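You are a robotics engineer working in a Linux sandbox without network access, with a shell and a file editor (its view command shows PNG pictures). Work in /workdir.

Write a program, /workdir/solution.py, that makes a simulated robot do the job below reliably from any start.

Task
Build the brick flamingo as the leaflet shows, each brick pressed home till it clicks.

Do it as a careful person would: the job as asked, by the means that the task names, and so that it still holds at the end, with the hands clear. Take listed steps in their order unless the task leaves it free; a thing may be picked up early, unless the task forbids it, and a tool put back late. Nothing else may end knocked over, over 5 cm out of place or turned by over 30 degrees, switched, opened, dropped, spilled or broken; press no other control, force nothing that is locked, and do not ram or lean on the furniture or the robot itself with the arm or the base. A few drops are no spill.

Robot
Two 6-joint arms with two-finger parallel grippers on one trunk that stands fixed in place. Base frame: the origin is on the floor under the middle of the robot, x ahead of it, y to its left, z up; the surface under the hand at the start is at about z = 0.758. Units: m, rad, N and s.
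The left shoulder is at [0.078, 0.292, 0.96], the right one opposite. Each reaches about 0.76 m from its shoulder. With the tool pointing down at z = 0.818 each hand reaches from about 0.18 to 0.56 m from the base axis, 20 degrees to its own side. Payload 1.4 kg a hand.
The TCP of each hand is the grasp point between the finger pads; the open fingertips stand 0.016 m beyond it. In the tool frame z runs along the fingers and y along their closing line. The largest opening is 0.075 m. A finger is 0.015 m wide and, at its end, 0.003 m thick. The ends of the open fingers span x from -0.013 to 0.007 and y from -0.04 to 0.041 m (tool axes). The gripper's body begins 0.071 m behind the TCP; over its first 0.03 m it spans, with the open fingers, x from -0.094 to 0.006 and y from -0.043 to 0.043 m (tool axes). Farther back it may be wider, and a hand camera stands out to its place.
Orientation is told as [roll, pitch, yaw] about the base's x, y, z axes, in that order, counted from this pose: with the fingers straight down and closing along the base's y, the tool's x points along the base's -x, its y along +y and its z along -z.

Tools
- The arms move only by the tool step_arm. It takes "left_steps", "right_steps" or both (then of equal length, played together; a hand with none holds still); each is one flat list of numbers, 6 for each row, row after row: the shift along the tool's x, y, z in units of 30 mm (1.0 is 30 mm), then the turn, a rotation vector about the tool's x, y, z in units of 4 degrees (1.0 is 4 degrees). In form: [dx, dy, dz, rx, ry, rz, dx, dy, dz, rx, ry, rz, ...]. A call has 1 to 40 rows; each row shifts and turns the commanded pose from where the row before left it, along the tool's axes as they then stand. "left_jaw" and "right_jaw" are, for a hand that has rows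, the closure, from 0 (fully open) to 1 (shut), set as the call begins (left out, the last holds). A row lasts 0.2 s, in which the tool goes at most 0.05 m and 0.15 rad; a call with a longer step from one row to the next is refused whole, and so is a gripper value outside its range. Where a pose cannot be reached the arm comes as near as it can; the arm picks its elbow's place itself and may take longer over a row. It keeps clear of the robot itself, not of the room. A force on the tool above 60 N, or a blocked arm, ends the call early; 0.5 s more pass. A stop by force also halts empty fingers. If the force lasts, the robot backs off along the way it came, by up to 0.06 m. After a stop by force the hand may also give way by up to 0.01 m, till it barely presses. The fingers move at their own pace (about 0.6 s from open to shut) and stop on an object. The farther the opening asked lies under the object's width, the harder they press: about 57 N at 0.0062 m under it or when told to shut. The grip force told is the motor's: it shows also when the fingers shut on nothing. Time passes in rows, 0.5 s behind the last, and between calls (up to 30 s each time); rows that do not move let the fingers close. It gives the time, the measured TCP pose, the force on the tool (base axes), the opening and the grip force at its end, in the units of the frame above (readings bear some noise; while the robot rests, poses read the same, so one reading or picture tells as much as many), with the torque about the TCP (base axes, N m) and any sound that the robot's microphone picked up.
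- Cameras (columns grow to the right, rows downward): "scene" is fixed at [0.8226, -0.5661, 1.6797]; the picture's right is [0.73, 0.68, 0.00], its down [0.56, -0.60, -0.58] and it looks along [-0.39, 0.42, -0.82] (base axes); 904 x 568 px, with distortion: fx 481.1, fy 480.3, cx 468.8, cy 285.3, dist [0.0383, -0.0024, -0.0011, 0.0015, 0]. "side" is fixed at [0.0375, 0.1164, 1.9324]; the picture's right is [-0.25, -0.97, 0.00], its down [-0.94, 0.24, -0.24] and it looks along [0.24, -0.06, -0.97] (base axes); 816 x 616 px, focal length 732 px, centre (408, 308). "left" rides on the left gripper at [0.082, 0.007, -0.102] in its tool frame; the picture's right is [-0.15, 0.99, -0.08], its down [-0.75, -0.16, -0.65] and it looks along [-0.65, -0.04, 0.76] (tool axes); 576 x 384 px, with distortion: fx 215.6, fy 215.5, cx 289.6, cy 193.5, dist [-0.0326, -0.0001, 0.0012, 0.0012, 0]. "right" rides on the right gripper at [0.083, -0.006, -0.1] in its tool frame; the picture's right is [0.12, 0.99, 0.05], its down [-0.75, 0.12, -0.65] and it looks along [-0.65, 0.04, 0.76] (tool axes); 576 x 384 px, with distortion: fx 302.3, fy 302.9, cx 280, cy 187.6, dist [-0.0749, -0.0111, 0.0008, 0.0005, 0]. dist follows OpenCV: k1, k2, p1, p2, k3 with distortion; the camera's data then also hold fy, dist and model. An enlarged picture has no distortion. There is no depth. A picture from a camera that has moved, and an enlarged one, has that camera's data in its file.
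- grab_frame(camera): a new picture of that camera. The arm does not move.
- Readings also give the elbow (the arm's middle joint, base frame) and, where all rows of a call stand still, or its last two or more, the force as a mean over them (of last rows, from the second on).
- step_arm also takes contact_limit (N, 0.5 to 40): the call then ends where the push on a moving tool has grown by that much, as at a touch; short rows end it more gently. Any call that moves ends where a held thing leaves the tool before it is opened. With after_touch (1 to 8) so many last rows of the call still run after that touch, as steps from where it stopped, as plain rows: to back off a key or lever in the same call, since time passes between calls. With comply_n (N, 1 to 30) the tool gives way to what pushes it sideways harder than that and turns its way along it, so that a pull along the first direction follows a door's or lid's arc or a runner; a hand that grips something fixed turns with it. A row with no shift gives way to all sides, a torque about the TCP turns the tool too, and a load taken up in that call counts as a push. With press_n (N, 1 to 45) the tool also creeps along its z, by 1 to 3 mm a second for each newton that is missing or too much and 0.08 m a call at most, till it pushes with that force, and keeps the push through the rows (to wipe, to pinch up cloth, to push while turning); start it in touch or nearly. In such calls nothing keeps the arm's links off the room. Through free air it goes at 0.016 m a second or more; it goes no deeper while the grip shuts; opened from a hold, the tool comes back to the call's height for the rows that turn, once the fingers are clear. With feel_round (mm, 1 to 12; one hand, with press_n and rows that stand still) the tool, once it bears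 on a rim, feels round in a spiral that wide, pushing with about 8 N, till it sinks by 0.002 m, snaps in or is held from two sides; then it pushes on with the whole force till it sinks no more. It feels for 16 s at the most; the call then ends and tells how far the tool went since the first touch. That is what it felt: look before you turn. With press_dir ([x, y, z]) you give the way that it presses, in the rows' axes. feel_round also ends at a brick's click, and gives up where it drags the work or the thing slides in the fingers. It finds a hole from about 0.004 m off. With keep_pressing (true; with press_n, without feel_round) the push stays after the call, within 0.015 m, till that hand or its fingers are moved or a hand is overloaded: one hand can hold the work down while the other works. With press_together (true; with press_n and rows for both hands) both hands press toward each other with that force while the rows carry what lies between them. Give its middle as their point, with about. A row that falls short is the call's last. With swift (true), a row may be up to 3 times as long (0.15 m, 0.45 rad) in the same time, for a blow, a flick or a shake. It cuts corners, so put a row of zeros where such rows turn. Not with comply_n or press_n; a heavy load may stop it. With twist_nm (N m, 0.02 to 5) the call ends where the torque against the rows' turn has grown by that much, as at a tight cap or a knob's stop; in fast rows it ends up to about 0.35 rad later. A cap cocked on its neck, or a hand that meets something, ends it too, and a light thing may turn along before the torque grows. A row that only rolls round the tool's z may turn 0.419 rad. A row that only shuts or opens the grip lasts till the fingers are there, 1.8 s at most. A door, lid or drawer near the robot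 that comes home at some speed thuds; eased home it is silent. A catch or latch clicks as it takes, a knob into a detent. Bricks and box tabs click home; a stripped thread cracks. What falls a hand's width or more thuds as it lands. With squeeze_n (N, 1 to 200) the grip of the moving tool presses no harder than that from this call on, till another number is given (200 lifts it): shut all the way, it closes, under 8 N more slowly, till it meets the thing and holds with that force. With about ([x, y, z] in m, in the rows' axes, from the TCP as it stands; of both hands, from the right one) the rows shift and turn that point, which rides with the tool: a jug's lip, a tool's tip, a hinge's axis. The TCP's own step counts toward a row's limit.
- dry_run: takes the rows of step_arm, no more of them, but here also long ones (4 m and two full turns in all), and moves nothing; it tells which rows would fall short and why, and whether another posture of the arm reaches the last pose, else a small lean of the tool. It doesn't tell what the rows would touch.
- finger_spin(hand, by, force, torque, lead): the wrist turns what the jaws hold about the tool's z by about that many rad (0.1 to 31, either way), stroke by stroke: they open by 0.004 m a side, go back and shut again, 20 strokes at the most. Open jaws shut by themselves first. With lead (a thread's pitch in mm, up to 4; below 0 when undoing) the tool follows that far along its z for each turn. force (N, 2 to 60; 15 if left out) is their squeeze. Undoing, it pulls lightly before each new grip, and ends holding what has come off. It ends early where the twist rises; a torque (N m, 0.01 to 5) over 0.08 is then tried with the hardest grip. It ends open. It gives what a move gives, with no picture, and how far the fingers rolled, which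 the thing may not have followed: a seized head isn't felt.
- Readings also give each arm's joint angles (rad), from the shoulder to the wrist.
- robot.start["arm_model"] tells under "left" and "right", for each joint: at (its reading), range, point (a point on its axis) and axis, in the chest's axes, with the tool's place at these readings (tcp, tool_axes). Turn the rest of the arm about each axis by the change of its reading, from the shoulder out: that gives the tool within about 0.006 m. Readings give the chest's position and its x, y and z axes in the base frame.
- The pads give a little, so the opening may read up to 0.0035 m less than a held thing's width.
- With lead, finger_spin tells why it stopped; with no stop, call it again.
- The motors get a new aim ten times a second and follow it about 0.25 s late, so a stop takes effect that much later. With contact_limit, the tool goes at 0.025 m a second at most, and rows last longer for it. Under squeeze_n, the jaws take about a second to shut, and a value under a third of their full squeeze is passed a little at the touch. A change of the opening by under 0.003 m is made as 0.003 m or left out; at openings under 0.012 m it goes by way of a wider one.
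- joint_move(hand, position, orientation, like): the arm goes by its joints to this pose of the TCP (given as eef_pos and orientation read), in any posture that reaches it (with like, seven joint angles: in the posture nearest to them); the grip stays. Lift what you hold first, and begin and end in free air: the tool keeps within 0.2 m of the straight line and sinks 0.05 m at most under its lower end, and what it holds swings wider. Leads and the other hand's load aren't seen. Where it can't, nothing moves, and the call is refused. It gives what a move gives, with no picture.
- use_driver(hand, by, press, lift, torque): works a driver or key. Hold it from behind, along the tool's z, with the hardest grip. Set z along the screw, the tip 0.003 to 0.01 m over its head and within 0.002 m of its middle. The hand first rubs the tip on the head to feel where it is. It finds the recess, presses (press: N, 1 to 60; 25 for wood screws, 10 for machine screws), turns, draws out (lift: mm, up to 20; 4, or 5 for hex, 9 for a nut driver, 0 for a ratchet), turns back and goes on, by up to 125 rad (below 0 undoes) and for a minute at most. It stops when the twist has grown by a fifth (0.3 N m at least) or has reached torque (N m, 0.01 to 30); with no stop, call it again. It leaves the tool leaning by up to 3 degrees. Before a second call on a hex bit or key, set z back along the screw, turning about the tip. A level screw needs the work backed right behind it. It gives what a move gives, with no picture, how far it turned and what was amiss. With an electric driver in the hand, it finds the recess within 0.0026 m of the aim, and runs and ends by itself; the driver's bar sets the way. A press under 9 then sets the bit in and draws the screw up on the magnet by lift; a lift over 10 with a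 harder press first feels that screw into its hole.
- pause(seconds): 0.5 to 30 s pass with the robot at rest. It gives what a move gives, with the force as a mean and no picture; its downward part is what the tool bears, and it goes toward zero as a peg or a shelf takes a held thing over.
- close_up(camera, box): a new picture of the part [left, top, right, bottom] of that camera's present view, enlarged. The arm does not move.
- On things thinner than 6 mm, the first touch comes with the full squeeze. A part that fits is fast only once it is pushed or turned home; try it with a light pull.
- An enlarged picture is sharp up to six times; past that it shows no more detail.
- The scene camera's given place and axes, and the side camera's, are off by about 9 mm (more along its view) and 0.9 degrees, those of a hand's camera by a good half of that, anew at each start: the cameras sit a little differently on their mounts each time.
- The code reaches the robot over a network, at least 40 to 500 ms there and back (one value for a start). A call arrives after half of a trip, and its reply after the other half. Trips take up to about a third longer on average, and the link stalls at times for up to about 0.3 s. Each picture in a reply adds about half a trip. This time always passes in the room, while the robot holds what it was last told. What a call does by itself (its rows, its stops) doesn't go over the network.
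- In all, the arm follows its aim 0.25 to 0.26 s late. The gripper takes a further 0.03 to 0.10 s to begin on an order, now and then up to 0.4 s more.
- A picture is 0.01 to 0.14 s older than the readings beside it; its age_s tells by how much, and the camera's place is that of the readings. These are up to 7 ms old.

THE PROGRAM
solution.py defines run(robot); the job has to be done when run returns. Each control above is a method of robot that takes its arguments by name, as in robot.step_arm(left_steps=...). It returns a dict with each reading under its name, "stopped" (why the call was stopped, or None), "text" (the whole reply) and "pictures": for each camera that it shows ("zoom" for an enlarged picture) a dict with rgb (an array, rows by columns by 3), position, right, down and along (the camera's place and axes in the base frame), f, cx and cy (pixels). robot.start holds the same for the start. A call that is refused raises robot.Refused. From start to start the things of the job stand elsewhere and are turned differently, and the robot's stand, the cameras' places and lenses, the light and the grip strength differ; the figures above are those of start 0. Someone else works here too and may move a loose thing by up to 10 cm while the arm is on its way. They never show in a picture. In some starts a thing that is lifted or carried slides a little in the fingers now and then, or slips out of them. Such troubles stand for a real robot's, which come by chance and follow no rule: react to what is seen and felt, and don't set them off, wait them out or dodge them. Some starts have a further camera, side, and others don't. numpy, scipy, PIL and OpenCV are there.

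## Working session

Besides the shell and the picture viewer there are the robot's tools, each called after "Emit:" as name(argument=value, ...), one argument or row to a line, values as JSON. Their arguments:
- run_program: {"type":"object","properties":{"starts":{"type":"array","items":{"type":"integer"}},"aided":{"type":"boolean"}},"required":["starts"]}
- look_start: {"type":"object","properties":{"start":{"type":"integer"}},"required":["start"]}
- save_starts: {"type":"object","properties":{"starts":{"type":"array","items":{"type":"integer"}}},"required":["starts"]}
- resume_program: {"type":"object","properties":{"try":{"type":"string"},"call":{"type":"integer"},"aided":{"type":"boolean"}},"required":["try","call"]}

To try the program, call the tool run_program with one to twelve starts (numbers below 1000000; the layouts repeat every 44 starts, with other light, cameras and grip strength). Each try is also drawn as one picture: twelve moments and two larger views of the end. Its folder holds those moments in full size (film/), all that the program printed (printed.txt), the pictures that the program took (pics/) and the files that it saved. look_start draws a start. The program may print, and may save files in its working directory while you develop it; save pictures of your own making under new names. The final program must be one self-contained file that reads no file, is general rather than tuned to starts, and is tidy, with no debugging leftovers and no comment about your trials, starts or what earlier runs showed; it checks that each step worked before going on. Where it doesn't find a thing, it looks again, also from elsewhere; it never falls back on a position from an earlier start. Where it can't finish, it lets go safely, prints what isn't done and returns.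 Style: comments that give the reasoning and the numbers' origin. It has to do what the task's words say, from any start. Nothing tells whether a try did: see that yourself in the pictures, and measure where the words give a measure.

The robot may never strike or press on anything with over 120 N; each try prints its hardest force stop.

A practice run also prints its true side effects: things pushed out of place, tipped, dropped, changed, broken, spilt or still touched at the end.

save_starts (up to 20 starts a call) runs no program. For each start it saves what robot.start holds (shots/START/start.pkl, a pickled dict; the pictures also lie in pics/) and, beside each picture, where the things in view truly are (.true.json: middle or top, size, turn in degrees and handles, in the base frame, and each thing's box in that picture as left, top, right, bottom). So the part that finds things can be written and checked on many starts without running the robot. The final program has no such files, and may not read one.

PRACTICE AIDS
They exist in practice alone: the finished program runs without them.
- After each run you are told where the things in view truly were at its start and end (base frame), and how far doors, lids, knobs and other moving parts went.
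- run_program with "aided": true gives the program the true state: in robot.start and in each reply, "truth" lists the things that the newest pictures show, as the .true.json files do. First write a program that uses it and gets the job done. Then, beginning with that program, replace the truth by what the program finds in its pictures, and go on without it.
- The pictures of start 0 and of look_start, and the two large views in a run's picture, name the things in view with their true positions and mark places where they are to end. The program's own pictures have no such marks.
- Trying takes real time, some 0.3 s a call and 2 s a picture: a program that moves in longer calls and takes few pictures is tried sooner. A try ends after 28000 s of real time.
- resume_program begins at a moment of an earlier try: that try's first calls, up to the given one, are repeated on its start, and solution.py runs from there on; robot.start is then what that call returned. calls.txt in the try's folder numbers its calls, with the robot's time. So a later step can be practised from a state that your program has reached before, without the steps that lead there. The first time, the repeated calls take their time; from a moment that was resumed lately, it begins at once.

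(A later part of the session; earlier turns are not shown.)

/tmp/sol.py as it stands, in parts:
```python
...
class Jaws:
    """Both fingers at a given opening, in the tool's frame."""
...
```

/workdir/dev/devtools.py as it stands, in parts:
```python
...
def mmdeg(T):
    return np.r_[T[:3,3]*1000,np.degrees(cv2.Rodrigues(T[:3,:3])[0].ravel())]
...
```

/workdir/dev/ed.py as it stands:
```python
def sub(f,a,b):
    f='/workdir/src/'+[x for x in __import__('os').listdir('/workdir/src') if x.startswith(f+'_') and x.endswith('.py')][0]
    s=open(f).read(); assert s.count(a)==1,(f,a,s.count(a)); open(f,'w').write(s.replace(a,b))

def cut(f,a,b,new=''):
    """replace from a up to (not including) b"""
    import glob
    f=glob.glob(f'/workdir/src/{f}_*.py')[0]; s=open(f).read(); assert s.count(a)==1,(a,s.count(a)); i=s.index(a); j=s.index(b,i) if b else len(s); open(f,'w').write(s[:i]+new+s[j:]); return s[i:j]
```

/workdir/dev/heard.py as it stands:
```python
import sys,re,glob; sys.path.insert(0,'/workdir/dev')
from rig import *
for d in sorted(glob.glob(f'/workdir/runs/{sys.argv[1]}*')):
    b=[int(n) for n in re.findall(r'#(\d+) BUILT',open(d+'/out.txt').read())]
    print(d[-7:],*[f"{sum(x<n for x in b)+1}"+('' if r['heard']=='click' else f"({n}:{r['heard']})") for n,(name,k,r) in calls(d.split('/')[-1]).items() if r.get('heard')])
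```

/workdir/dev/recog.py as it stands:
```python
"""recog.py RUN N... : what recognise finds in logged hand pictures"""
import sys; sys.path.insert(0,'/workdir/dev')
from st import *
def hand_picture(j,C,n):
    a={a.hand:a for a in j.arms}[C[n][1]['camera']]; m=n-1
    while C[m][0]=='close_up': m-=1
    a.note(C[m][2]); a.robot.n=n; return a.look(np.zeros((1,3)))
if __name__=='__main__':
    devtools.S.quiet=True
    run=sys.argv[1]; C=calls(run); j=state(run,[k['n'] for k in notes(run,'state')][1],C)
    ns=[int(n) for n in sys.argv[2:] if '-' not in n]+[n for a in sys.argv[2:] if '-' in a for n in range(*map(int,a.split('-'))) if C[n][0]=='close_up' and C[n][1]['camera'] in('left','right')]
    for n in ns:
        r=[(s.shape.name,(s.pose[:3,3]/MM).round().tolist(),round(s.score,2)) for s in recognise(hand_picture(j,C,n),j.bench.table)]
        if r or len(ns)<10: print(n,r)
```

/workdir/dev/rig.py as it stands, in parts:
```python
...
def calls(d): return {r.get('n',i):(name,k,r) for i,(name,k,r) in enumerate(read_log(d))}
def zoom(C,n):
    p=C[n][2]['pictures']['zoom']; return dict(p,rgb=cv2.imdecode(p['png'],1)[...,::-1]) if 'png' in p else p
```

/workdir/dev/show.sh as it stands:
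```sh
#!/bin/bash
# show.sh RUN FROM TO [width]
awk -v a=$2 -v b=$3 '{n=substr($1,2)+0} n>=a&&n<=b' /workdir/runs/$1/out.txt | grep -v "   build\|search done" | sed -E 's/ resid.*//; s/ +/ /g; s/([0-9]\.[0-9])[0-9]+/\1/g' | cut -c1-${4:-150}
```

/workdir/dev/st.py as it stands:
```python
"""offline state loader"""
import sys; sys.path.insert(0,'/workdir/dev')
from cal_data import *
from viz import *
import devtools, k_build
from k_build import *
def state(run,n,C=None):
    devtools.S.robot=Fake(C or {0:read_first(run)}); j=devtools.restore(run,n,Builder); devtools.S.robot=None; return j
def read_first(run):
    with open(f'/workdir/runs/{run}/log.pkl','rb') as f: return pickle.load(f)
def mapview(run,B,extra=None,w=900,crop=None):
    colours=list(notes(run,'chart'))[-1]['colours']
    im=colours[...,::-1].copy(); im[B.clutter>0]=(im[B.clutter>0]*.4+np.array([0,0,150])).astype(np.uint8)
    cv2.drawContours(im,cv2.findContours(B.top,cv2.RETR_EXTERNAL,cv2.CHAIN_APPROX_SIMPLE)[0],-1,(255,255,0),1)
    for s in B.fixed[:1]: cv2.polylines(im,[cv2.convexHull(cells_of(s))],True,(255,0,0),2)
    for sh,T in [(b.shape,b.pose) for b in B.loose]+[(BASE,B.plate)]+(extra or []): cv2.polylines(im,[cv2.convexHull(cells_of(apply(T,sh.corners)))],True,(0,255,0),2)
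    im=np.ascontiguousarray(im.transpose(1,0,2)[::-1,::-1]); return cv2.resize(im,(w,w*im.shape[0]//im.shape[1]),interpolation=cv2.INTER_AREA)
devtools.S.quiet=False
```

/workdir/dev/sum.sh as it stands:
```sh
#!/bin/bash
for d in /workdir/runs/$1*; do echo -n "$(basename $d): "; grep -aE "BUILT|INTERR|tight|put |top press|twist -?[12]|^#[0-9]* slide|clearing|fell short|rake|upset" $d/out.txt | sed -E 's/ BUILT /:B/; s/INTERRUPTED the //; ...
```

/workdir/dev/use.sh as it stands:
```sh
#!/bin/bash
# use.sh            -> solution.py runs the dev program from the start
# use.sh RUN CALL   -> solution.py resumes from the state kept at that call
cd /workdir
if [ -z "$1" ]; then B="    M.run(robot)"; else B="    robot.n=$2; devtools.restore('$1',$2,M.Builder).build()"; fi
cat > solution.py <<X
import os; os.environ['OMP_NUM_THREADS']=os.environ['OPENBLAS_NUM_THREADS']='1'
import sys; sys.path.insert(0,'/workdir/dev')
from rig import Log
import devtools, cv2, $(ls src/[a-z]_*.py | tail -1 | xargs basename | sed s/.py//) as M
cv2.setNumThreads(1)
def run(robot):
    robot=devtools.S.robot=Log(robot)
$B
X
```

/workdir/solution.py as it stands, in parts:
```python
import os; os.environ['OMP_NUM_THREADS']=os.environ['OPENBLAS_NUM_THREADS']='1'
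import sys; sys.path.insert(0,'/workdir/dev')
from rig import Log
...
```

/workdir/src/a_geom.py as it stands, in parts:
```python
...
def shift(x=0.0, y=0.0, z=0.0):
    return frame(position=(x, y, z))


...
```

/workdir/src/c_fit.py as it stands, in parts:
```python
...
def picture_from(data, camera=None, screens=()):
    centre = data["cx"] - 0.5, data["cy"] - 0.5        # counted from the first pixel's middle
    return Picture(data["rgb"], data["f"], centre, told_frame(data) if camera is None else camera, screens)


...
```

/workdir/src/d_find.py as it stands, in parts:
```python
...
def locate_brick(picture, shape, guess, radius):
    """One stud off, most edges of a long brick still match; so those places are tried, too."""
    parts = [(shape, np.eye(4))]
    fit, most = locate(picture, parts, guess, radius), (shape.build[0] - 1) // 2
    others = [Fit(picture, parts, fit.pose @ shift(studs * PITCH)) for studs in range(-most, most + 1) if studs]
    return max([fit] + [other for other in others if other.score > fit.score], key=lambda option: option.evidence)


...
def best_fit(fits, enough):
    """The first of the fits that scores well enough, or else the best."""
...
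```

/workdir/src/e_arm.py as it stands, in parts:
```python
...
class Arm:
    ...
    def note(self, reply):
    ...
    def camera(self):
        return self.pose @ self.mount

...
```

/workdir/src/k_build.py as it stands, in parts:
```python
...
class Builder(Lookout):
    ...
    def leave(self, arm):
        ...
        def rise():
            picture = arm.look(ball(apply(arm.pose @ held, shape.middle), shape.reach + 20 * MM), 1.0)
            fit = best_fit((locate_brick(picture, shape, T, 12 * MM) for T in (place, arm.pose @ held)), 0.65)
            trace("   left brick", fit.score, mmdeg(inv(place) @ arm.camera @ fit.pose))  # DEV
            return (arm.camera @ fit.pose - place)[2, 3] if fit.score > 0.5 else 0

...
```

View /tmp/p.png

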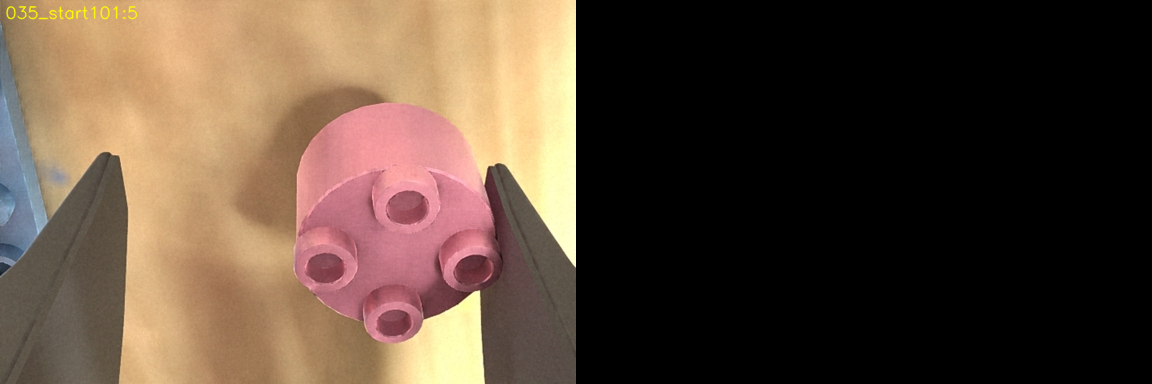

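```bash
cd /workdir && grep -n "FINGER_ROOM =" src/*.py; cat runs/035_start101/solution.py; python3 - <<'E'
import sys; sys.path.insert(0,'/workdir/dev')
from ed import *
sub('k','''            fit = best_fit((locate_brick(picture, shape, T, 12 * MM) for T in (place, arm.pose @ held)), 0.65)
''','''            guesses = [place] + [arm.pose @ shift(y=side * FINGER_ROOM) @ held for side in (-1, 1)]
            fit = best_fit((locate_brick(picture, shape, guess, 12 * MM) for guess in guesses), 0.65)
''')
E
```

```text
src/h_plan.py:9:FINGER_ROOM = 7 * MM                  # the open fingers stand this far off a brick's sides
import os; os.environ['OMP_NUM_THREADS']=os.environ['OPENBLAS_NUM_THREADS']='1'
import sys; sys.path.insert(0,'/workdir/dev')
from rig import Log
import devtools, cv2
from k_build import *
def run(robot):
    robot=devtools.S.robot=Log(robot)
    j=devtools.restore('031_start101',551,Builder)
    arm=j.arms[1]; brick=j.bench.loose.pop(); low=shift(z=-43*MM)@arm.pose
    arm.glide(low); arm.held=Brick(brick.shape,inv(low)@brick.pose); j.leave(arm)
```

```bash
cd /workdir && cat > /tmp/t.py <<'E'
import sys; sys.path.insert(0,'/workdir/dev')
from recog import *
C0=calls('031_start101'); j=state('031_start101',551,C0)
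arm=j.arms[1]; brick=j.bench.loose.pop(); low=shift(z=-43*MM)@arm.pose; held=inv(low)@brick.pose; shape=brick.shape; place=brick.pose
C=calls('035_start101'); arm.note(C[4][2])
picture=picture_from(zoom(C,5),arm.camera,[(Jaws(arm.gap),inv(arm.mount))])
guesses = [place] + [arm.pose @ shift(y=side * FINGER_ROOM) @ held for side in (-1, 1)]
for g in guesses:
    fit=locate_brick(picture, shape, g, 12 * MM); print(fit.score, mmdeg(inv(place)@arm.camera@fit.pose))
E
python3 /tmp/t.py
```

```text
0.19477175336846875 [  5.48  -9.1   14.23 -12.12  -2.04  -1.75]
0.11955423527319937 [ 6.19 -3.1  21.62 -4.91  0.98  7.56]
0.7960540455955892 [13.41 -9.18 28.37  1.24 -0.07  0.16]
```

```bash
cd /workdir && cp -r src bak/src_037 && dev/use.sh && df -h /workdir | tail -1 && du -sh runs
```

```text
/dev/vda        252G   17G   65G  21% /
15G	runs
```

Emit:
run_program(
  starts=[101,47,105,106,107,108,109,110,111,112,113,115],
)

```text
start 101: the program ran to its end; ended at 1717 s after 992 calls; force stops 0; side effects: none; picture: runs/036_start101/film.png
truly, at the start (base frame, m): light blue base plate middle [0.364, 0.142, 0.768], turned -91.0 degrees; light green two-by-two building plate middle [0.305, 0.362, 0.773], turned -2.0 degrees; orange round brick middle [0.239, 0.16, 0.774], turned -18.0 degrees; orange round brick middle [0.176, 0.558, 0.774], turned -121.0 degrees; orange round brick middle [0.507, -0.045, 0.779], turned 5.0 degrees; orange round brick middle [0.372, -0.385, 0.774], turned -177.0 degrees; pink two-by-six brick middle [0.463, 0.504, 0.776], turned -92.0 degrees; pink two-by-four brick middle [0.456, 0.024, 0.774], turned -118.0 degrees; white two-by-two sloped brick middle [0.249, 0.057, 0.774], turned 156.0 degrees; pink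 round brick middle [0.268, 0.246, 0.782], turned 152.0 degrees; red two-by-two sloped brick middle [0.277, -0.019, 0.774], turned -130.0 degrees; pink round brick middle [0.44, -0.232, 0.779], turned -128.0 degrees; pink two-by-three brick middle [0.573, -0.37, 0.774], turned 129.0 degrees; white one-by-two brick middle [0.181, 0.264, 0.774], turned 125.0 degrees; black two-by-two sloped brick middle [0.467, 0.161, 0.774], turned -174.0 degrees; pink two-by-two building plate middle [0.378, 0.013, 0.768], turned 32.0 degrees
truly, at the end (base frame, m): light blue base plate middle [0.337, 0.155, 0.768], turned -92.0 degrees; light green two-by-two building plate middle [0.367, 0.09, 0.774], turned -92.0 degrees; orange round brick middle [0.337, 0.139, 0.781], turned 88.0 degrees; orange round brick middle [0.337, 0.139, 0.8], turned 88.0 degrees; orange round brick middle [0.338, 0.187, 0.781], turned 88.0 degrees; orange round brick middle [0.338, 0.187, 0.8], turned 88.0 degrees; pink two-by-six brick middle [0.337, 0.155, 0.819], turned 88.0 degrees; pink two-by-four brick middle [0.337, 0.171, 0.838], turned 88.0 degrees; white two-by-two sloped brick middle [0.336, 0.123, 0.838], turned -92.0 degrees; pink round brick middle [0.337, 0.187, 0.858], turned 88.0 degrees; red two-by-two sloped brick middle [0.337, 0.155, 0.858], turned -92.0 degrees; pink round brick middle [0.337, 0.187, 0.877], turned -2.0 degrees; pink two-by-three brick middle [0.337, 0.195, 0.896], turned 88.0 degrees; white one-by-two brick middle [0.337, 0.179, 0.915], turned 178.0 degrees; black two-by-two sloped brick middle [0.337, 0.204, 0.915], turned 88.0 degrees; pink two-by-two building plate middle [0.337, 0.188, 0.928], turned -92.0 degrees

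start 47: the program ran to its end; ended at 1369 s after 775 calls; force stops 0; side effects: none; picture: runs/036_start47/film.png
truly, at the start (base frame, m): light blue base plate middle [0.493, 0.104, 0.762], turned -35.0 degrees; light green two-by-two building plate middle [0.467, 0.415, 0.767], turned 32.0 degrees; orange round brick middle [0.464, 0.628, 0.768], turned 155.0 degrees; orange round brick middle [0.386, 0.259, 0.768], turned 129.0 degrees; orange round brick middle [0.358, 0.093, 0.768], turned -6.0 degrees; orange round brick middle [0.388, -0.004, 0.768], turned -100.0 degrees; pink two-by-six brick middle [0.55, 0.453, 0.773], turned 80.0 degrees; pink two-by-four brick middle [0.635, -0.217, 0.77], turned -118.0 degrees; white two-by-two sloped brick middle [0.614, 0.499, 0.768], turned -52.0 degrees; pink round brick middle [0.405, 0.337, 0.773], turned -40.0 degrees; red two-by-two sloped brick middle [0.461, -0.005, 0.768], turned -71.0 degrees; pink round brick middle [0.312, -0.015, 0.768], turned -72.0 degrees; pink two-by-three brick middle [0.307, -0.151, 0.768], turned -96.0 degrees; white one-by-two brick middle [0.568, 0.259, 0.768], turned -76.0 degrees; black two-by-two sloped brick middle [0.413, 0.467, 0.773], turned 71.0 degrees; pink two-by-two building plate middle [0.442, -0.348, 0.762], turned -149.0 degrees
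truly, at the end (base frame, m): light blue base plate middle [0.497, 0.101, 0.762], turned -37.0 degrees; light green two-by-two building plate middle [0.568, 0.088, 0.768], turned -37.0 degrees; orange round brick middle [0.472, 0.12, 0.794], turned 53.0 degrees; orange round brick middle [0.51, 0.091, 0.794], turned 53.0 degrees; orange round brick middle [0.51, 0.091, 0.775], turned -37.0 degrees; orange round brick middle [0.472, 0.12, 0.775], turned 143.0 degrees; pink two-by-six brick middle [0.498, 0.101, 0.813], turned 143.0 degrees; pink two-by-four brick middle [0.485, 0.11, 0.832], turned -37.0 degrees; white two-by-two sloped brick middle [0.523, 0.082, 0.832], turned -37.0 degrees; pink round brick middle [0.472, 0.12, 0.871], turned 53.0 degrees; red two-by-two sloped brick middle [0.498, 0.101, 0.851], turned -37.0 degrees; pink round brick middle [0.472, 0.12, 0.851], turned 143.0 degrees; pink two-by-three brick middle [0.465, 0.125, 0.89], turned -37.0 degrees; white one-by-two brick middle [0.478, 0.115, 0.909], turned -126.0 degrees; black two-by-two sloped brick middle [0.459, 0.129, 0.909], turned 143.0 degrees; pink two-by-two building plate middle [0.472, 0.12, 0.922], turned -126.0 degrees
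All bricks are on, but a joint may be loose: not every one was heard to click home.

start 105: the program ran to its end; ended at 1442 s after 875 calls; force stops 0; side effects: none; picture: runs/036_start105/film.png
truly, at the start (base frame, m): light blue base plate middle [0.385, 0.043, 0.775], turned -63.0 degrees; light green two-by-two building plate middle [0.336, 0.287, 0.78], turned -105.0 degrees; orange round brick middle [0.188, 0.321, 0.781], turned 97.0 degrees; orange round brick middle [0.237, 0.173, 0.781], turned 2.0 degrees; orange round brick middle [0.296, -0.023, 0.781], turned 152.0 degrees; orange round brick middle [0.331, -0.117, 0.781], turned 76.0 degrees; pink two-by-six brick middle [0.581, 0.437, 0.781], turned -94.0 degrees; pink two-by-four brick middle [0.55, -0.067, 0.781], turned -15.0 degrees; white two-by-two sloped brick middle [0.271, 0.069, 0.781], turned 127.0 degrees; pink round brick middle [0.276, 0.52, 0.781], turned -178.0 degrees; red two-by-two sloped brick middle [0.459, -0.105, 0.781], turned 14.0 degrees; pink round brick middle [0.368, -0.399, 0.781], turned 100.0 degrees; pink two-by-three brick middle [0.524, 0.046, 0.781], turned 118.0 degrees; white one-by-two brick middle [0.343, 0.541, 0.781], turned 96.0 degrees; black two-by-two sloped brick middle [0.329, 0.22, 0.786], turned -123.0 degrees; pink two-by-two building plate middle [0.614, -0.43, 0.775], turned -107.0 degrees
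truly, at the end (base frame, m): light blue base plate middle [0.382, 0.046, 0.775], turned -63.0 degrees; light green two-by-two building plate middle [0.439, 0.003, 0.781], turned -63.0 degrees; orange round brick middle [0.367, 0.074, 0.807], turned -63.0 degrees; orange round brick middle [0.389, 0.031, 0.807], turned -63.0 degrees; orange round brick middle [0.389, 0.031, 0.788], turned 27.0 degrees; orange round brick middle [0.367, 0.074, 0.788], turned -63.0 degrees; pink two-by-six brick middle [0.382, 0.046, 0.826], turned 117.0 degrees; pink two-by-four brick middle [0.375, 0.06, 0.845], turned 117.0 degrees; white two-by-two sloped brick middle [0.396, 0.017, 0.845], turned -63.0 degrees; pink round brick middle [0.368, 0.074, 0.884], turned 27.0 degrees; red two-by-two sloped brick middle [0.382, 0.046, 0.864], turned -63.0 degrees; pink round brick middle [0.367, 0.074, 0.864], turned 27.0 degrees; pink two-by-three brick middle [0.364, 0.082, 0.903], turned 117.0 degrees; white one-by-two brick middle [0.371, 0.068, 0.922], turned 27.0 degrees; black two-by-two sloped brick middle [0.361, 0.089, 0.922], turned 116.0 degrees; pink two-by-two building plate middle [0.368, 0.075, 0.935], turned -63.0 degrees

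start 106: the program ran to its end; ended at 1568 s after 964 calls; force stops 0; side effects: none; picture: runs/036_start106/film.png
truly, at the start (base frame, m): light blue base plate middle [0.512, 0.015, 0.763], turned -81.0 degrees; light green two-by-two building plate middle [0.433, 0.295, 0.768], turned -179.0 degrees; orange round brick middle [0.524, 0.162, 0.769], turned -148.0 degrees; orange round brick middle [0.383, 0.014, 0.769], turned 86.0 degrees; orange round brick middle [0.396, -0.053, 0.769], turned -17.0 degrees; orange round brick middle [0.646, -0.275, 0.774], turned 128.0 degrees; pink two-by-six brick middle [0.404, 0.374, 0.774], turned 35.0 degrees; pink two-by-four brick middle [0.478, -0.493, 0.769], turned -97.0 degrees; white two-by-two sloped brick middle [0.592, 0.411, 0.769], turned -50.0 degrees; pink round brick middle [0.295, 0.255, 0.769], turned -113.0 degrees; red two-by-two sloped brick middle [0.631, -0.042, 0.769], turned -146.0 degrees; pink round brick middle [0.591, -0.309, 0.774], turned -47.0 degrees; pink two-by-three brick middle [0.417, -0.299, 0.769], turned 146.0 degrees; white one-by-two brick middle [0.439, 0.135, 0.769], turned 31.0 degrees; black two-by-two sloped brick middle [0.353, 0.475, 0.769], turned 86.0 degrees; pink two-by-two building plate middle [0.401, -0.129, 0.763], turned 116.0 degrees
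truly, at the end (base frame, m): light blue base plate middle [0.448, 0.083, 0.763], turned -79.0 degrees; light green two-by-two building plate middle [0.491, 0.026, 0.769], turned -169.0 degrees; orange round brick middle [0.442, 0.114, 0.775], turned -169.0 degrees; orange round brick middle [0.451, 0.067, 0.775], turned -79.0 degrees; orange round brick middle [0.451, 0.067, 0.795], turned 11.0 degrees; orange round brick middle [0.442, 0.114, 0.795], turned -169.0 degrees; pink two-by-six brick middle [0.448, 0.083, 0.814], turned -79.0 degrees; pink two-by-four brick middle [0.445, 0.098, 0.833], turned 101.0 degrees; white two-by-two sloped brick middle [0.454, 0.051, 0.833], turned -79.0 degrees; pink round brick middle [0.442, 0.114, 0.852], turned -170.0 degrees; red two-by-two sloped brick middle [0.448, 0.083, 0.852], turned -79.0 degrees; pink round brick middle [0.442, 0.114, 0.871], turned 10.0 degrees; pink two-by-three brick middle [0.44, 0.122, 0.891], turned 100.0 degrees; white one-by-two brick middle [0.443, 0.106, 0.91], turned 11.0 degrees; black two-by-two sloped brick middle [0.439, 0.13, 0.91], turned 101.0 degrees; pink two-by-two building plate middle [0.441, 0.114, 0.923], turned -170.0 degrees

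start 107: the program ran to its end; ended at 1294 s after 710 calls; force stops 0; side effects: none; picture: runs/036_start107/film.png
truly, at the start (base frame, m): light blue base plate middle [0.394, 0.082, 0.76], turned -82.0 degrees; light green two-by-two building plate middle [0.423, 0.359, 0.765], turned -151.0 degrees; orange round brick middle [0.284, 0.233, 0.767], turned 47.0 degrees; orange round brick middle [0.281, 0.435, 0.767], turned 14.0 degrees; orange round brick middle [0.329, -0.17, 0.772], turned 29.0 degrees; orange round brick middle [0.524, 0.152, 0.767], turned -145.0 degrees; pink two-by-six brick middle [0.436, 0.42, 0.772], turned 25.0 degrees; pink two-by-four brick middle [0.417, -0.309, 0.772], turned -173.0 degrees; white two-by-two sloped brick middle [0.296, 0.161, 0.767], turned 129.0 degrees; pink round brick middle [0.461, 0.535, 0.767], turned 160.0 degrees; red two-by-two sloped brick middle [0.245, -0.057, 0.767], turned 180.0 degrees; pink round brick middle [0.48, -0.072, 0.767], turned -107.0 degrees; pink two-by-three brick middle [0.299, -0.32, 0.772], turned -161.0 degrees; white one-by-two brick middle [0.496, 0.291, 0.772], turned 25.0 degrees; black two-by-two sloped brick middle [0.7, 0.321, 0.767], turned -176.0 degrees; pink two-by-two building plate middle [0.359, -0.077, 0.76], turned 68.0 degrees
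truly, at the end (base frame, m): light blue base plate middle [0.393, 0.082, 0.76], turned -86.0 degrees; light green two-by-two building plate middle [0.429, 0.02, 0.767], turned -176.0 degrees; orange round brick middle [0.394, 0.066, 0.773], turned 94.0 degrees; orange round brick middle [0.39, 0.113, 0.792], turned 94.0 degrees; orange round brick middle [0.394, 0.066, 0.792], turned 4.0 degrees; orange round brick middle [0.39, 0.113, 0.773], turned -176.0 degrees; pink two-by-six brick middle [0.393, 0.082, 0.811], turned -86.0 degrees; pink two-by-four brick middle [0.392, 0.098, 0.831], turned -86.0 degrees; white two-by-two sloped brick middle [0.395, 0.05, 0.831], turned -86.0 degrees; pink round brick middle [0.391, 0.114, 0.869], turned 94.0 degrees; red two-by-two sloped brick middle [0.393, 0.082, 0.85], turned -86.0 degrees; pink round brick middle [0.391, 0.114, 0.85], turned -176.0 degrees; pink two-by-three brick middle [0.391, 0.122, 0.888], turned -86.0 degrees; white one-by-two brick middle [0.392, 0.106, 0.908], turned 4.0 degrees; black two-by-two sloped brick middle [0.39, 0.13, 0.907], turned 94.0 degrees; pink two-by-two building plate middle [0.391, 0.114, 0.92], turned 94.0 degrees

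start 108: the program ran to its end; ended at 474 s after 241 calls; force stops 0; side effects: flamingo is still touched; picture: runs/036_start108/film.png
truly, at the start (base frame, m): light blue base plate middle [0.522, -0.004, 0.763], turned -87.0 degrees; light green two-by-two building plate middle [0.472, 0.313, 0.768], turned 26.0 degrees; orange round brick middle [0.342, 0.104, 0.77], turned 44.0 degrees; orange round brick middle [0.319, 0.245, 0.77], turned 44.0 degrees; orange round brick middle [0.428, -0.025, 0.77], turned 81.0 degrees; orange round brick middle [0.394, 0.052, 0.77], turned 23.0 degrees; pink two-by-six brick middle [0.536, 0.354, 0.775], turned 105.0 degrees; pink two-by-four brick middle [0.579, -0.354, 0.775], turned -44.0 degrees; white two-by-two sloped brick middle [0.394, 0.322, 0.775], turned -32.0 degrees; pink round brick middle [0.614, 0.12, 0.77], turned 14.0 degrees; red two-by-two sloped brick middle [0.653, -0.209, 0.775], turned -92.0 degrees; pink round brick middle [0.406, -0.129, 0.77], turned 144.0 degrees; pink two-by-three brick middle [0.653, -0.079, 0.77], turned -126.0 degrees; white one-by-two brick middle [0.46, -0.121, 0.77], turned -62.0 degrees; black two-by-two sloped brick middle [0.406, 0.513, 0.77], turned -22.0 degrees; pink two-by-two building plate middle [0.449, -0.324, 0.763], turned -112.0 degrees
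truly, at the end (base frame, m): light blue base plate middle [0.214, 0.443, 1.002], turned 42.0 degrees; light green two-by-two building plate middle [0.24, 0.509, 1.011], turned 131.0 degrees; orange round brick middle [0.342, 0.104, 0.77], turned 44.0 degrees; orange round brick middle [0.319, 0.245, 0.77], turned 44.0 degrees; orange round brick middle [0.428, -0.025, 0.77], turned 81.0 degrees; orange round brick middle [0.394, 0.052, 0.77], turned 23.0 degrees; pink two-by-six brick middle [0.536, 0.354, 0.775], turned 105.0 degrees; pink two-by-four brick middle [0.579, -0.354, 0.775], turned -44.0 degrees; white two-by-two sloped brick middle [0.394, 0.322, 0.775], turned -32.0 degrees; pink round brick middle [0.614, 0.12, 0.77], turned 14.0 degrees; red two-by-two sloped brick middle [0.653, -0.209, 0.775], turned -92.0 degrees; pink round brick middle [0.406, -0.129, 0.77], turned 144.0 degrees; pink two-by-three brick middle [0.653, -0.079, 0.77], turned -126.0 degrees; white one-by-two brick middle [0.46, -0.121, 0.77], turned -62.0 degrees; black two-by-two sloped brick middle [0.406, 0.513, 0.77], turned -22.0 degrees; pink two-by-two building plate middle [0.449, -0.324, 0.763], turned -112.0 degrees
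Not finished, as the base plate was not found. Still to go on: orange round brick, orange round brick, orange round brick, orange round brick, pink 2x6 brick, white slope, pink 2x4 brick, pink round brick, red slope, pink round brick, pink 2x3 brick, white 1x2 brick, black slope, pink 2x2 plate.

start 109: the program ran to its end; ended at 1629 s after 1129 calls; force stops 0; side effects: none; picture: runs/036_start109/film.png
truly, at the start (base frame, m): light blue base plate middle [0.45, -0.126, 0.765], turned -104.0 degrees; light green two-by-two building plate middle [0.499, 0.193, 0.77], turned -153.0 degrees; orange round brick middle [0.473, 0.036, 0.772], turned 12.0 degrees; orange round brick middle [0.584, 0.112, 0.777], turned 92.0 degrees; orange round brick middle [0.332, -0.518, 0.772], turned -17.0 degrees; orange round brick middle [0.47, 0.113, 0.777], turned 176.0 degrees; pink two-by-six brick middle [0.589, 0.243, 0.777], turned -121.0 degrees; pink two-by-four brick middle [0.439, -0.298, 0.777], turned -54.0 degrees; white two-by-two sloped brick middle [0.327, -0.321, 0.777], turned -180.0 degrees; pink round brick middle [0.541, 0.369, 0.772], turned 150.0 degrees; red two-by-two sloped brick middle [0.213, -0.376, 0.772], turned 86.0 degrees; pink round brick middle [0.34, -0.12, 0.772], turned 167.0 degrees; pink two-by-three brick middle [0.404, -0.352, 0.777], turned 94.0 degrees; white one-by-two brick middle [0.376, 0.0, 0.772], turned 4.0 degrees; black two-by-two sloped brick middle [0.262, -0.118, 0.772], turned 117.0 degrees; pink two-by-two building plate middle [0.513, -0.355, 0.765], turned -21.0 degrees
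truly, at the end (base frame, m): light blue base plate middle [0.455, -0.124, 0.765], turned -101.0 degrees; light green two-by-two building plate middle [0.436, -0.055, 0.772], turned 169.0 degrees; orange round brick middle [0.459, -0.109, 0.778], turned 169.0 degrees; orange round brick middle [0.449, -0.156, 0.797], turned 169.0 degrees; orange round brick middle [0.449, -0.156, 0.778], turned -11.0 degrees; orange round brick middle [0.459, -0.109, 0.797], turned -101.0 degrees; pink two-by-six brick middle [0.455, -0.124, 0.817], turned -101.0 degrees; pink two-by-four brick middle [0.452, -0.14, 0.836], turned 79.0 degrees; white two-by-two sloped brick middle [0.462, -0.093, 0.836], turned 79.0 degrees; pink round brick middle [0.449, -0.156, 0.874], turned -101.0 degrees; red two-by-two sloped brick middle [0.455, -0.124, 0.855], turned 79.0 degrees; pink round brick middle [0.449, -0.156, 0.855], turned 169.0 degrees; pink two-by-three brick middle [0.448, -0.164, 0.894], turned -101.0 degrees; white one-by-two brick middle [0.451, -0.148, 0.913], turned -11.0 degrees; black two-by-two sloped brick middle [0.446, -0.171, 0.913], turned -102.0 degrees; pink two-by-two building plate middle [0.405, -0.587, 0.765], turned -30.0 degrees
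Not finished, as no pink 2x2 plate was found. Still to go on: pink 2x2 plate.

start 110: the program ran to its end; ended at 1063 s after 654 calls; force stops 0; side effects: none; picture: runs/036_start110/film.png
truly, at the start (base frame, m): light blue base plate middle [0.455, 0.116, 0.766], turned -67.0 degrees; light green two-by-two building plate middle [0.443, 0.399, 0.771], turned 159.0 degrees; orange round brick middle [0.338, 0.309, 0.78], turned 148.0 degrees; orange round brick middle [0.318, 0.176, 0.772], turned -13.0 degrees; orange round brick middle [0.417, -0.003, 0.772], turned -159.0 degrees; orange round brick middle [0.339, -0.015, 0.772], turned -88.0 degrees; pink two-by-six brick middle [0.486, 0.461, 0.777], turned 99.0 degrees; pink two-by-four brick middle [0.506, 0.008, 0.772], turned 24.0 degrees; white two-by-two sloped brick middle [0.415, 0.592, 0.772], turned 82.0 degrees; pink round brick middle [0.313, 0.487, 0.78], turned 149.0 degrees; red two-by-two sloped brick middle [0.595, -0.224, 0.777], turned 176.0 degrees; pink round brick middle [0.661, -0.332, 0.772], turned 78.0 degrees; pink two-by-three brick middle [0.381, 0.069, 0.772], turned -74.0 degrees; white one-by-two brick middle [0.549, 0.243, 0.772], turned -41.0 degrees; black two-by-two sloped brick middle [0.282, 0.374, 0.772], turned -16.0 degrees; pink two-by-two building plate middle [0.463, -0.128, 0.771], turned -153.0 degrees
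truly, at the end (base frame, m): light blue base plate middle [0.454, 0.114, 0.766], turned -67.0 degrees; light green two-by-two building plate middle [0.508, 0.067, 0.773], turned 113.0 degrees; orange round brick middle [0.441, 0.143, 0.798], turned 23.0 degrees; orange round brick middle [0.441, 0.143, 0.779], turned -157.0 degrees; orange round brick middle [0.46, 0.099, 0.779], turned 23.0 degrees; orange round brick middle [0.46, 0.099, 0.798], turned -157.0 degrees; pink two-by-six brick middle [0.454, 0.114, 0.817], turned -67.0 degrees; pink two-by-four brick middle [0.448, 0.129, 0.837], turned 113.0 degrees; white two-by-two sloped brick middle [0.466, 0.084, 0.837], turned -67.0 degrees; pink round brick middle [0.442, 0.143, 0.856], turned -67.0 degrees; red two-by-two sloped brick middle [0.454, 0.114, 0.856], turned -67.0 degrees; pink round brick middle [0.442, 0.144, 0.875], turned 23.0 degrees; pink two-by-three brick middle [0.439, 0.151, 0.894], turned -67.0 degrees; white one-by-two brick middle [0.445, 0.136, 0.913], turned 23.0 degrees; black two-by-two sloped brick middle [0.436, 0.159, 0.913], turned 113.0 degrees; pink two-by-two building plate middle [0.442, 0.144, 0.926], turned -67.0 degrees

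start 111: the program ran to its end; ended at 1401 s after 800 calls; force stops 0; side effects: none; picture: runs/036_start111/film.png
truly, at the start (base frame, m): light blue base plate middle [0.473, 0.114, 0.763], turned -97.0 degrees; light green two-by-two building plate middle [0.437, 0.411, 0.768], turned -93.0 degrees; orange round brick middle [0.309, 0.281, 0.77], turned -114.0 degrees; orange round brick middle [0.465, 0.353, 0.775], turned 173.0 degrees; orange round brick middle [0.524, -0.268, 0.775], turned -77.0 degrees; orange round brick middle [0.307, -0.157, 0.77], turned -111.0 degrees; pink two-by-six brick middle [0.628, 0.415, 0.772], turned -104.0 degrees; pink two-by-four brick middle [0.639, -0.231, 0.77], turned 70.0 degrees; white two-by-two sloped brick middle [0.334, 0.11, 0.77], turned 160.0 degrees; pink round brick middle [0.569, 0.244, 0.77], turned -45.0 degrees; red two-by-two sloped brick middle [0.384, -0.271, 0.775], turned -90.0 degrees; pink round brick middle [0.512, -0.027, 0.77], turned 78.0 degrees; pink two-by-three brick middle [0.411, -0.013, 0.77], turned -25.0 degrees; white one-by-two brick middle [0.582, 0.105, 0.77], turned 67.0 degrees; black two-by-two sloped brick middle [0.567, 0.014, 0.77], turned 2.0 degrees; pink two-by-two building plate middle [0.512, -0.395, 0.763], turned 20.0 degrees
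truly, at the end (base frame, m): light blue base plate middle [0.469, 0.116, 0.763], turned -98.0 degrees; light green two-by-two building plate middle [0.492, 0.048, 0.77], turned 82.0 degrees; orange round brick middle [0.467, 0.1, 0.776], turned -8.0 degrees; orange round brick middle [0.474, 0.147, 0.776], turned -8.0 degrees; orange round brick middle [0.474, 0.147, 0.795], turned 172.0 degrees; orange round brick middle [0.467, 0.1, 0.795], turned -98.0 degrees; pink two-by-six brick middle [0.469, 0.116, 0.814], turned 82.0 degrees; pink two-by-four brick middle [0.471, 0.131, 0.834], turned 82.0 degrees; white two-by-two sloped brick middle [0.465, 0.084, 0.834], turned -98.0 degrees; pink round brick middle [0.474, 0.147, 0.872], turned 82.0 degrees; red two-by-two sloped brick middle [0.469, 0.116, 0.853], turned -98.0 degrees; pink round brick middle [0.474, 0.147, 0.853], turned 82.0 degrees; pink two-by-three brick middle [0.475, 0.155, 0.891], turned 82.0 degrees; white one-by-two brick middle [0.472, 0.139, 0.91], turned 172.0 degrees; black two-by-two sloped brick middle [0.476, 0.163, 0.911], turned 82.0 degrees; pink two-by-two building plate middle [0.474, 0.147, 0.923], turned 82.0 degrees

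start 112: the program ran to its end; ended at 1724 s after 817 calls; force stops 0; side effects: none; picture: runs/036_start112/film.png
truly, at the start (base frame, m): light blue base plate middle [0.479, -0.102, 0.758], turned -95.0 degrees; light green two-by-two building plate middle [0.514, 0.198, 0.763], turned 134.0 degrees; orange round brick middle [0.569, 0.357, 0.764], turned 82.0 degrees; orange round brick middle [0.371, 0.14, 0.764], turned 71.0 degrees; orange round brick middle [0.369, -0.154, 0.764], turned 171.0 degrees; orange round brick middle [0.371, -0.091, 0.764], turned -90.0 degrees; pink two-by-six brick middle [0.576, 0.183, 0.769], turned -93.0 degrees; pink two-by-four brick middle [0.383, -0.344, 0.769], turned 151.0 degrees; white two-by-two sloped brick middle [0.792, 0.186, 0.764], turned 57.0 degrees; pink round brick middle [0.566, -0.013, 0.764], turned -16.0 degrees; red two-by-two sloped brick middle [0.489, -0.312, 0.769], turned 123.0 degrees; pink round brick middle [0.284, -0.358, 0.764], turned 136.0 degrees; pink two-by-three brick middle [0.255, -0.556, 0.764], turned -101.0 degrees; white one-by-two brick middle [0.429, -0.21, 0.764], turned 172.0 degrees; black two-by-two sloped brick middle [0.364, 0.257, 0.764], turned -58.0 degrees; pink two-by-two building plate middle [0.312, -0.172, 0.758], turned -58.0 degrees
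truly, at the end (base frame, m): light blue base plate middle [0.476, -0.107, 0.758], turned -92.0 degrees; light green two-by-two building plate middle [0.446, -0.042, 0.764], turned 178.0 degrees; orange round brick middle [0.475, -0.139, 0.79], turned -2.0 degrees; orange round brick middle [0.477, -0.091, 0.79], turned 178.0 degrees; orange round brick middle [0.475, -0.139, 0.771], turned 178.0 degrees; orange round brick middle [0.477, -0.091, 0.771], turned -92.0 degrees; pink two-by-six brick middle [0.476, -0.107, 0.809], turned -92.0 degrees; pink two-by-four brick middle [0.476, -0.123, 0.828], turned -92.0 degrees; white two-by-two sloped brick middle [0.477, -0.075, 0.828], turned 88.0 degrees; pink round brick middle [0.475, -0.139, 0.867], turned 88.0 degrees; red two-by-two sloped brick middle [0.476, -0.107, 0.848], turned 88.0 degrees; pink round brick middle [0.475, -0.139, 0.848], turned -92.0 degrees; pink two-by-three brick middle [0.475, -0.147, 0.886], turned -92.0 degrees; white one-by-two brick middle [0.476, -0.13, 0.905], turned 178.0 degrees; black two-by-two sloped brick middle [0.475, -0.154, 0.905], turned -92.0 degrees; pink two-by-two building plate middle [0.475, -0.138, 0.918], turned -92.0 degrees

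start 113: the program ran to its end; ended at 1061 s after 613 calls; force stops 0; side effects: none; picture: runs/036_start113/film.png
truly, at the start (base frame, m): light blue base plate middle [0.402, -0.026, 0.76], turned -100.0 degrees; light green two-by-two building plate middle [0.44, 0.188, 0.765], turned -119.0 degrees; orange round brick middle [0.267, 0.062, 0.767], turned 67.0 degrees; orange round brick middle [0.548, 0.23, 0.772], turned 163.0 degrees; orange round brick middle [0.272, -0.018, 0.767], turned -13.0 degrees; orange round brick middle [0.257, -0.099, 0.767], turned -169.0 degrees; pink two-by-six brick middle [0.44, 0.467, 0.767], turned 40.0 degrees; pink two-by-four brick middle [0.429, -0.359, 0.772], turned 120.0 degrees; white two-by-two sloped brick middle [0.333, 0.067, 0.767], turned 92.0 degrees; pink round brick middle [0.374, 0.259, 0.772], turned 140.0 degrees; red two-by-two sloped brick middle [0.498, -0.366, 0.769], turned 104.0 degrees; pink round brick middle [0.203, -0.296, 0.767], turned -41.0 degrees; pink two-by-three brick middle [0.385, -0.414, 0.772], turned -94.0 degrees; white one-by-two brick middle [0.345, -0.16, 0.767], turned -173.0 degrees; black two-by-two sloped brick middle [0.499, -0.122, 0.767], turned -111.0 degrees; pink two-by-two building plate middle [0.217, -0.519, 0.76], turned 62.0 degrees
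truly, at the end (base frame, m): light blue base plate middle [0.41, -0.026, 0.76], turned -100.0 degrees; light green two-by-two building plate middle [0.39, 0.042, 0.767], turned 170.0 degrees; orange round brick middle [0.405, -0.058, 0.773], turned 80.0 degrees; orange round brick middle [0.405, -0.058, 0.792], turned 80.0 degrees; orange round brick middle [0.413, -0.01, 0.773], turned 80.0 degrees; orange round brick middle [0.413, -0.01, 0.792], turned 80.0 degrees; pink two-by-six brick middle [0.41, -0.026, 0.811], turned -100.0 degrees; pink two-by-four brick middle [0.408, -0.042, 0.831], turned -100.0 degrees; white two-by-two sloped brick middle [0.416, 0.005, 0.831], turned 80.0 degrees; pink round brick middle [0.405, -0.058, 0.85], turned -10.0 degrees; red two-by-two sloped brick middle [0.41, -0.026, 0.85], turned 80.0 degrees; pink round brick middle [0.405, -0.058, 0.869], turned 80.0 degrees; pink two-by-three brick middle [0.403, -0.066, 0.888], turned 80.0 degrees; white one-by-two brick middle [0.406, -0.05, 0.907], turned -10.0 degrees; black two-by-two sloped brick middle [0.402, -0.074, 0.907], turned -100.0 degrees; pink two-by-two building plate middle [0.405, -0.058, 0.92], turned 170.0 degrees

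start 115: the program ran to its end; ended at 1066 s after 580 calls; force stops 0; side effects: none; picture: runs/036_start115/film.png
truly, at the start (base frame, m): light blue base plate middle [0.381, 0.082, 0.774], turned -83.0 degrees; light green two-by-two building plate middle [0.32, -0.176, 0.779], turned 66.0 degrees; orange round brick middle [0.259, 0.138, 0.78], turned -76.0 degrees; orange round brick middle [0.509, 0.104, 0.78], turned 161.0 degrees; orange round brick middle [0.553, -0.287, 0.783], turned 23.0 degrees; orange round brick middle [0.478, -0.076, 0.78], turned 2.0 degrees; pink two-by-six brick middle [0.344, 0.335, 0.785], turned -124.0 degrees; pink two-by-four brick middle [0.46, -0.522, 0.78], turned 2.0 degrees; white two-by-two sloped brick middle [0.25, 0.297, 0.78], turned 93.0 degrees; pink round brick middle [0.429, 0.523, 0.78], turned 46.0 degrees; red two-by-two sloped brick middle [0.427, -0.207, 0.785], turned -145.0 degrees; pink round brick middle [0.243, -0.098, 0.78], turned 86.0 degrees; pink two-by-three brick middle [0.354, -0.076, 0.78], turned -93.0 degrees; white one-by-two brick middle [0.363, 0.484, 0.78], turned -133.0 degrees; black two-by-two sloped brick middle [0.265, 0.019, 0.78], turned -63.0 degrees; pink two-by-two building plate middle [0.389, 0.31, 0.779], turned -30.0 degrees
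truly, at the end (base frame, m): light blue base plate middle [0.374, 0.082, 0.774], turned -82.0 degrees; light green two-by-two building plate middle [0.415, 0.023, 0.78], turned -172.0 degrees; orange round brick middle [0.37, 0.113, 0.787], turned 8.0 degrees; orange round brick middle [0.377, 0.066, 0.787], turned -172.0 degrees; orange round brick middle [0.37, 0.113, 0.806], turned -82.0 degrees; orange round brick middle [0.377, 0.066, 0.806], turned 8.0 degrees; pink two-by-six brick middle [0.374, 0.082, 0.825], turned 98.0 degrees; pink two-by-four brick middle [0.372, 0.098, 0.844], turned 98.0 degrees; white two-by-two sloped brick middle [0.379, 0.05, 0.844], turned -82.0 degrees; pink round brick middle [0.37, 0.113, 0.883], turned 8.0 degrees; red two-by-two sloped brick middle [0.374, 0.082, 0.864], turned -82.0 degrees; pink round brick middle [0.37, 0.113, 0.864], turned 8.0 degrees; pink two-by-three brick middle [0.368, 0.121, 0.902], turned -82.0 degrees; white one-by-two brick middle [0.371, 0.106, 0.921], turned -172.0 degrees; black two-by-two sloped brick middle [0.367, 0.129, 0.921], turned 98.0 degrees; pink two-by-two building plate middle [0.37, 0.113, 0.934], turned -82.0 degrees
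```

```bash
cd /workdir && dev/sum.sh 036 | cut -c1-900; python3 dev/heard.py 036; grep -a -c CLINGS runs/036*/out.txt
```

```text
036_start101: 276 clearing|287 put|338:B1|370:B2|410:B3|438:B4|448 put|489:B5|553:B6|596:B7|638:B8|680:B9|736:B10|746 put|791:B11|804 put|847:B12|847 twist 28|856 put|890:B13|946:B14|990:B15
036_start105: 374:B1|403:B2|435:B3|462:B4|490:B5|490 twist 15|501 put|541:B6|584:B7|616:B8|646:B9|676:B10|708:B11|756:B12|810:B13|843:B14|873:B15
036_start106: 318 clearing|327 put|334 slide|353 green 2x2 plate is not between the fingers|357 green 2x2 plate is no longer there|390:B1|419:B2|446:B3|484:B4|518:B5|547:B6|558 put|593:B7|606 put|645:B8|672:B9|685 put|724:B10|737 put|773:B11|784 put|822:B12|870:B13|903:B14|962:B15
036_start107: 155:B1|166 put|206:B2|233:B3|266:B4|270 orange round brick is no longer there|308:B5|340:B6|378:B7|415:B8|428 put|461:B9|471 put|522:B10|550:B11|561 put|598:B12|625:B13|625 twist 15|636 put|678:B14|708:B15
036_start108: 110 slide|150:B1|150 slide
036_start109: 20    fell short the left arm stopped:|167:B1|199:B2|226:B3|236 put|274:B4|287 put|326:B5|339 put|379:B6|390 put|441:B7|481:B8|507:B9|507 rake right red slope|529 put|565:B10|569 pink round brick is no longer there|584 put|621:B11|653:B12|692:B13|721:B14|729 INTERRUPTED something keeps the fingers from the pink 2x2 plate|759 pink 2x2 plate slipped out|763 rake right pink 2x2 plate
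036_start110: 146:B1|182:B2|210:B3|238:B4|269:B5|301:B6|309 INTERRUPTED something keeps the fingers from the white slope|338:B7|372:B8|398:B9|408 put|449:B10|462 put|500:B11|530:B12|562:B13|572 put|611:B14|652:B15
036_start111: 108 clearing|116 put|155:B1|184:B2|213:B3|240:B4|253 put|289:B5|289 twist 15|297 put|333:B6|357:B7|361 pink 2x4 brick has moved|374 put|414:B8|463:B9|475 put|529:B10|563:B11|591:B12|652:B13|663 put|700:B14|706 pink 2x2 plate is not between the fingers|710 pink 2x2 plate is no longer there|722 put|765:B15|775    top press 26 0|783    top press 26 0|790    top press 26 0|797    top press 26 0
036_start112: 144:B1|173:B2|200:B3|228:B4|232 orange round brick has moved|245 put|279:B5|279 twist 14|283 pink 2x6 brick has moved|296 put|299 INTERRUPTED something lies where the brick was to be put|301 put|318 put|367:B6|367 rake left white slope|382 twist 14|393 put|430:B7|472:B8|507:B9|538:B10|612:B11|642:B12|692:B13|705 put|716 black slope is no longer there|759:B14|787:B15|795    top press 26 0|800    top press 26 0|805    top press 26 0|814    top press 26 0
036_start113: 138:B1|170:B2|200:B3|228:B4|256:B5|292:B6|324:B7|366:B8|397:B9|439:B10|467:B11|516:B12|542:B13|576:B14|611:B15
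036_start115: 141:B1|173:B2|200:B3|234:B4|262:B5|293:B6|320:B7|356:B8|392:B9|421:B10|455:B11|485:B12|509:B13|536:B14|578:B15
036_start47: 135:B1|162:B2|190:B3|219:B4|247:B5|251 pink 2x6 brick is not between the fingers|291:B6|291 twist 15|301 put|352:B7|365 put|408:B8|435:B9|463:B10|465 pink round brick has moved|497:B11|499 pink 2x3 brick has moved|529:B12|558:B13|560 black slope is no longer there|574 put|609:B14|619 put|686:B15|695    top press 26 0|696 top of the red slope is out of reach|706    top press 26 0|707 top of the green 2x2 plate is out of reach|720    top press 38 0|721 top of the red slope is out of reach|727    top press 38 0|728 top of the green 2x2 plate is out of reach|740    top press 38 0|741 top of the red slope is out of reach|747    top press 38 0|748 top of the green 2x2 plate is out of reach|759    top press 42 0|760 top of the red slope is out of reach|770    top press 42 0|771 top of the green 2x2 plate is out of reach
tart101 1 2 3 4 5 6 7 8 9 10 11 12 13 14 15
tart105 1 2 3 4 5 6 7 8 9 10 11 12 13 14 15
tart106 1 2 3 4 5 6 7 8 9 10 11 12 13 14 15
tart107 1 2 3 4 5 6 7 8 9 10 11 12 13 14 15
tart108 1
tart109 1 2 3 4 5 6 7 8 9 10 11 12 13 14 15(1004:thud)
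tart110 1 2 3 4 5 6 7 8 9 10 11 12 13 14 15
tart111 1 2 3 4 5 6 7 8 8(412:pop, pop) 9 9(458:click, click) 10 11(536:pop, pop) 11 12(586:click, click) 13(618:pop, click) 13 13 14 15
tart112 1 2 3 4 5 6 7 8 9 10 11(607:click, pop, click, pop, click) 12 13 14 15
tart113 1 2 3 4 5 6 7 8 9 10 11 12 13 14 15
tart115 1 2 3 4 5 6 7 8 9 10 11 12 13 14 15
start47 1 2 3 4(213:click, pop) 5 5 6 7(346:click, pop, pop) 8 9(430:click, click) 10 11 12(524:pop, click, click) 13(552:click, pop) 13 14 15(653:pop) 15(660:click, pop) 15 15(679:click, pop) 15(680:click, pop) 15(681:click, pop, click)
runs/036_start101/out.txt:0
runs/036_start105/out.txt:0
runs/036_start106/out.txt:0
runs/036_start107/out.txt:0
runs/036_start108/out.txt:0
runs/036_start109/out.txt:0
runs/036_start110/out.txt:0
runs/036_start111/out.txt:0
runs/036_start112/out.txt:0
runs/036_start113/out.txt:0
runs/036_start115/out.txt:0
runs/036_start47/out.txt:0
```

```bash
cd /workdir && grep -a -n "attach" runs/036_start108/out.txt | head; dev/show.sh 036_start108 130 200 170
```

```text
59:#135 attach left green 2x2 plate [-0.57 1.18 -0.80 -0.67 0.19 0.58] lean 20.3
#130 settled [-0.4 0.8 0.3]
#133 hold 0.8 [0.0 -0.1 -0.6 -0.2 0.6 0.3] 30.8
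#133 deliver [inf inf 3.2 inf] inf
#135 attach left green 2x2 plate [-0.5 1.1 -0.8 -0.6 0.1 0.5] lean 20.3
#137 hold 0.9 [-0.1 -0.8 0.5 -0.3 0.2 0.2] 30.8
#138 measure 0.9 0.9 off [-5.2 -4.5 33 -0.7 -0.2 0.5] slip [0.0 -0.0 -0.0] place [4.0 3.6 0.8 -0.3] F 0.2
#140 measure 0.9 0.8 off [-2.3 -2.0 10 -0.5 0.2 -0.0] slip [0.0 0.0 0.0] place [0.9 -0.1 0.3 -0.1] F 0.3
#140 hover 0 miss 5.1 [-3.2 -4.0 4.1 -1.0 0.5 -0.0]
#142 measure 0.8 0.8 off [-0.0 -0.0 4.9 -0.0 -0.0 -0.0] slip [0.0 0.0 0.0] place [0.0 -0.0 -0.3 0.0] F 0.6
#142 hover 1 miss 0.5 [0.1 -0.5 4.1 -0.0 0.0 -0.0]
#143 landed
#144 measure 0.8 0.8 off [-0.0 -0.3 3.7 -0.1 0.1 -0.0] slip [-0.0 -0.0 -0.0] place [0.2 0.1 -0.6 -0.0] F 3.7
#145 press 12 click
#146 measure 0.8 0.8 off [-0.1 -0.2 0.2 -0.2 0.1 0.0] slip [0.0 0.0 0.0] place [0.3 0.2 1.2 -0.2] F 4.5
#150 left [2.9 -0.5 1.7 -0.4 0.0 -0.0]
#150 BUILT 1
#150 -- state, built 1 t 290 cpu 29.3
#150 slide plan 0.5 [-10 20 0.0] 0.4 12.1 0
#150 slide [-10 20 0.0] left 1.8 [8.0 8.0 14] 0
#153 over plate 0.6 [-7.1 3.5 -1.1 -0.0 0.0 0.4]
#156 on plate [0.7 1.9 -3.5 -0.4 -0.5 -0.1]
#157 pinched 0 [1.3 -2.3 0.4 0.4 -0.3 -0.5]
```

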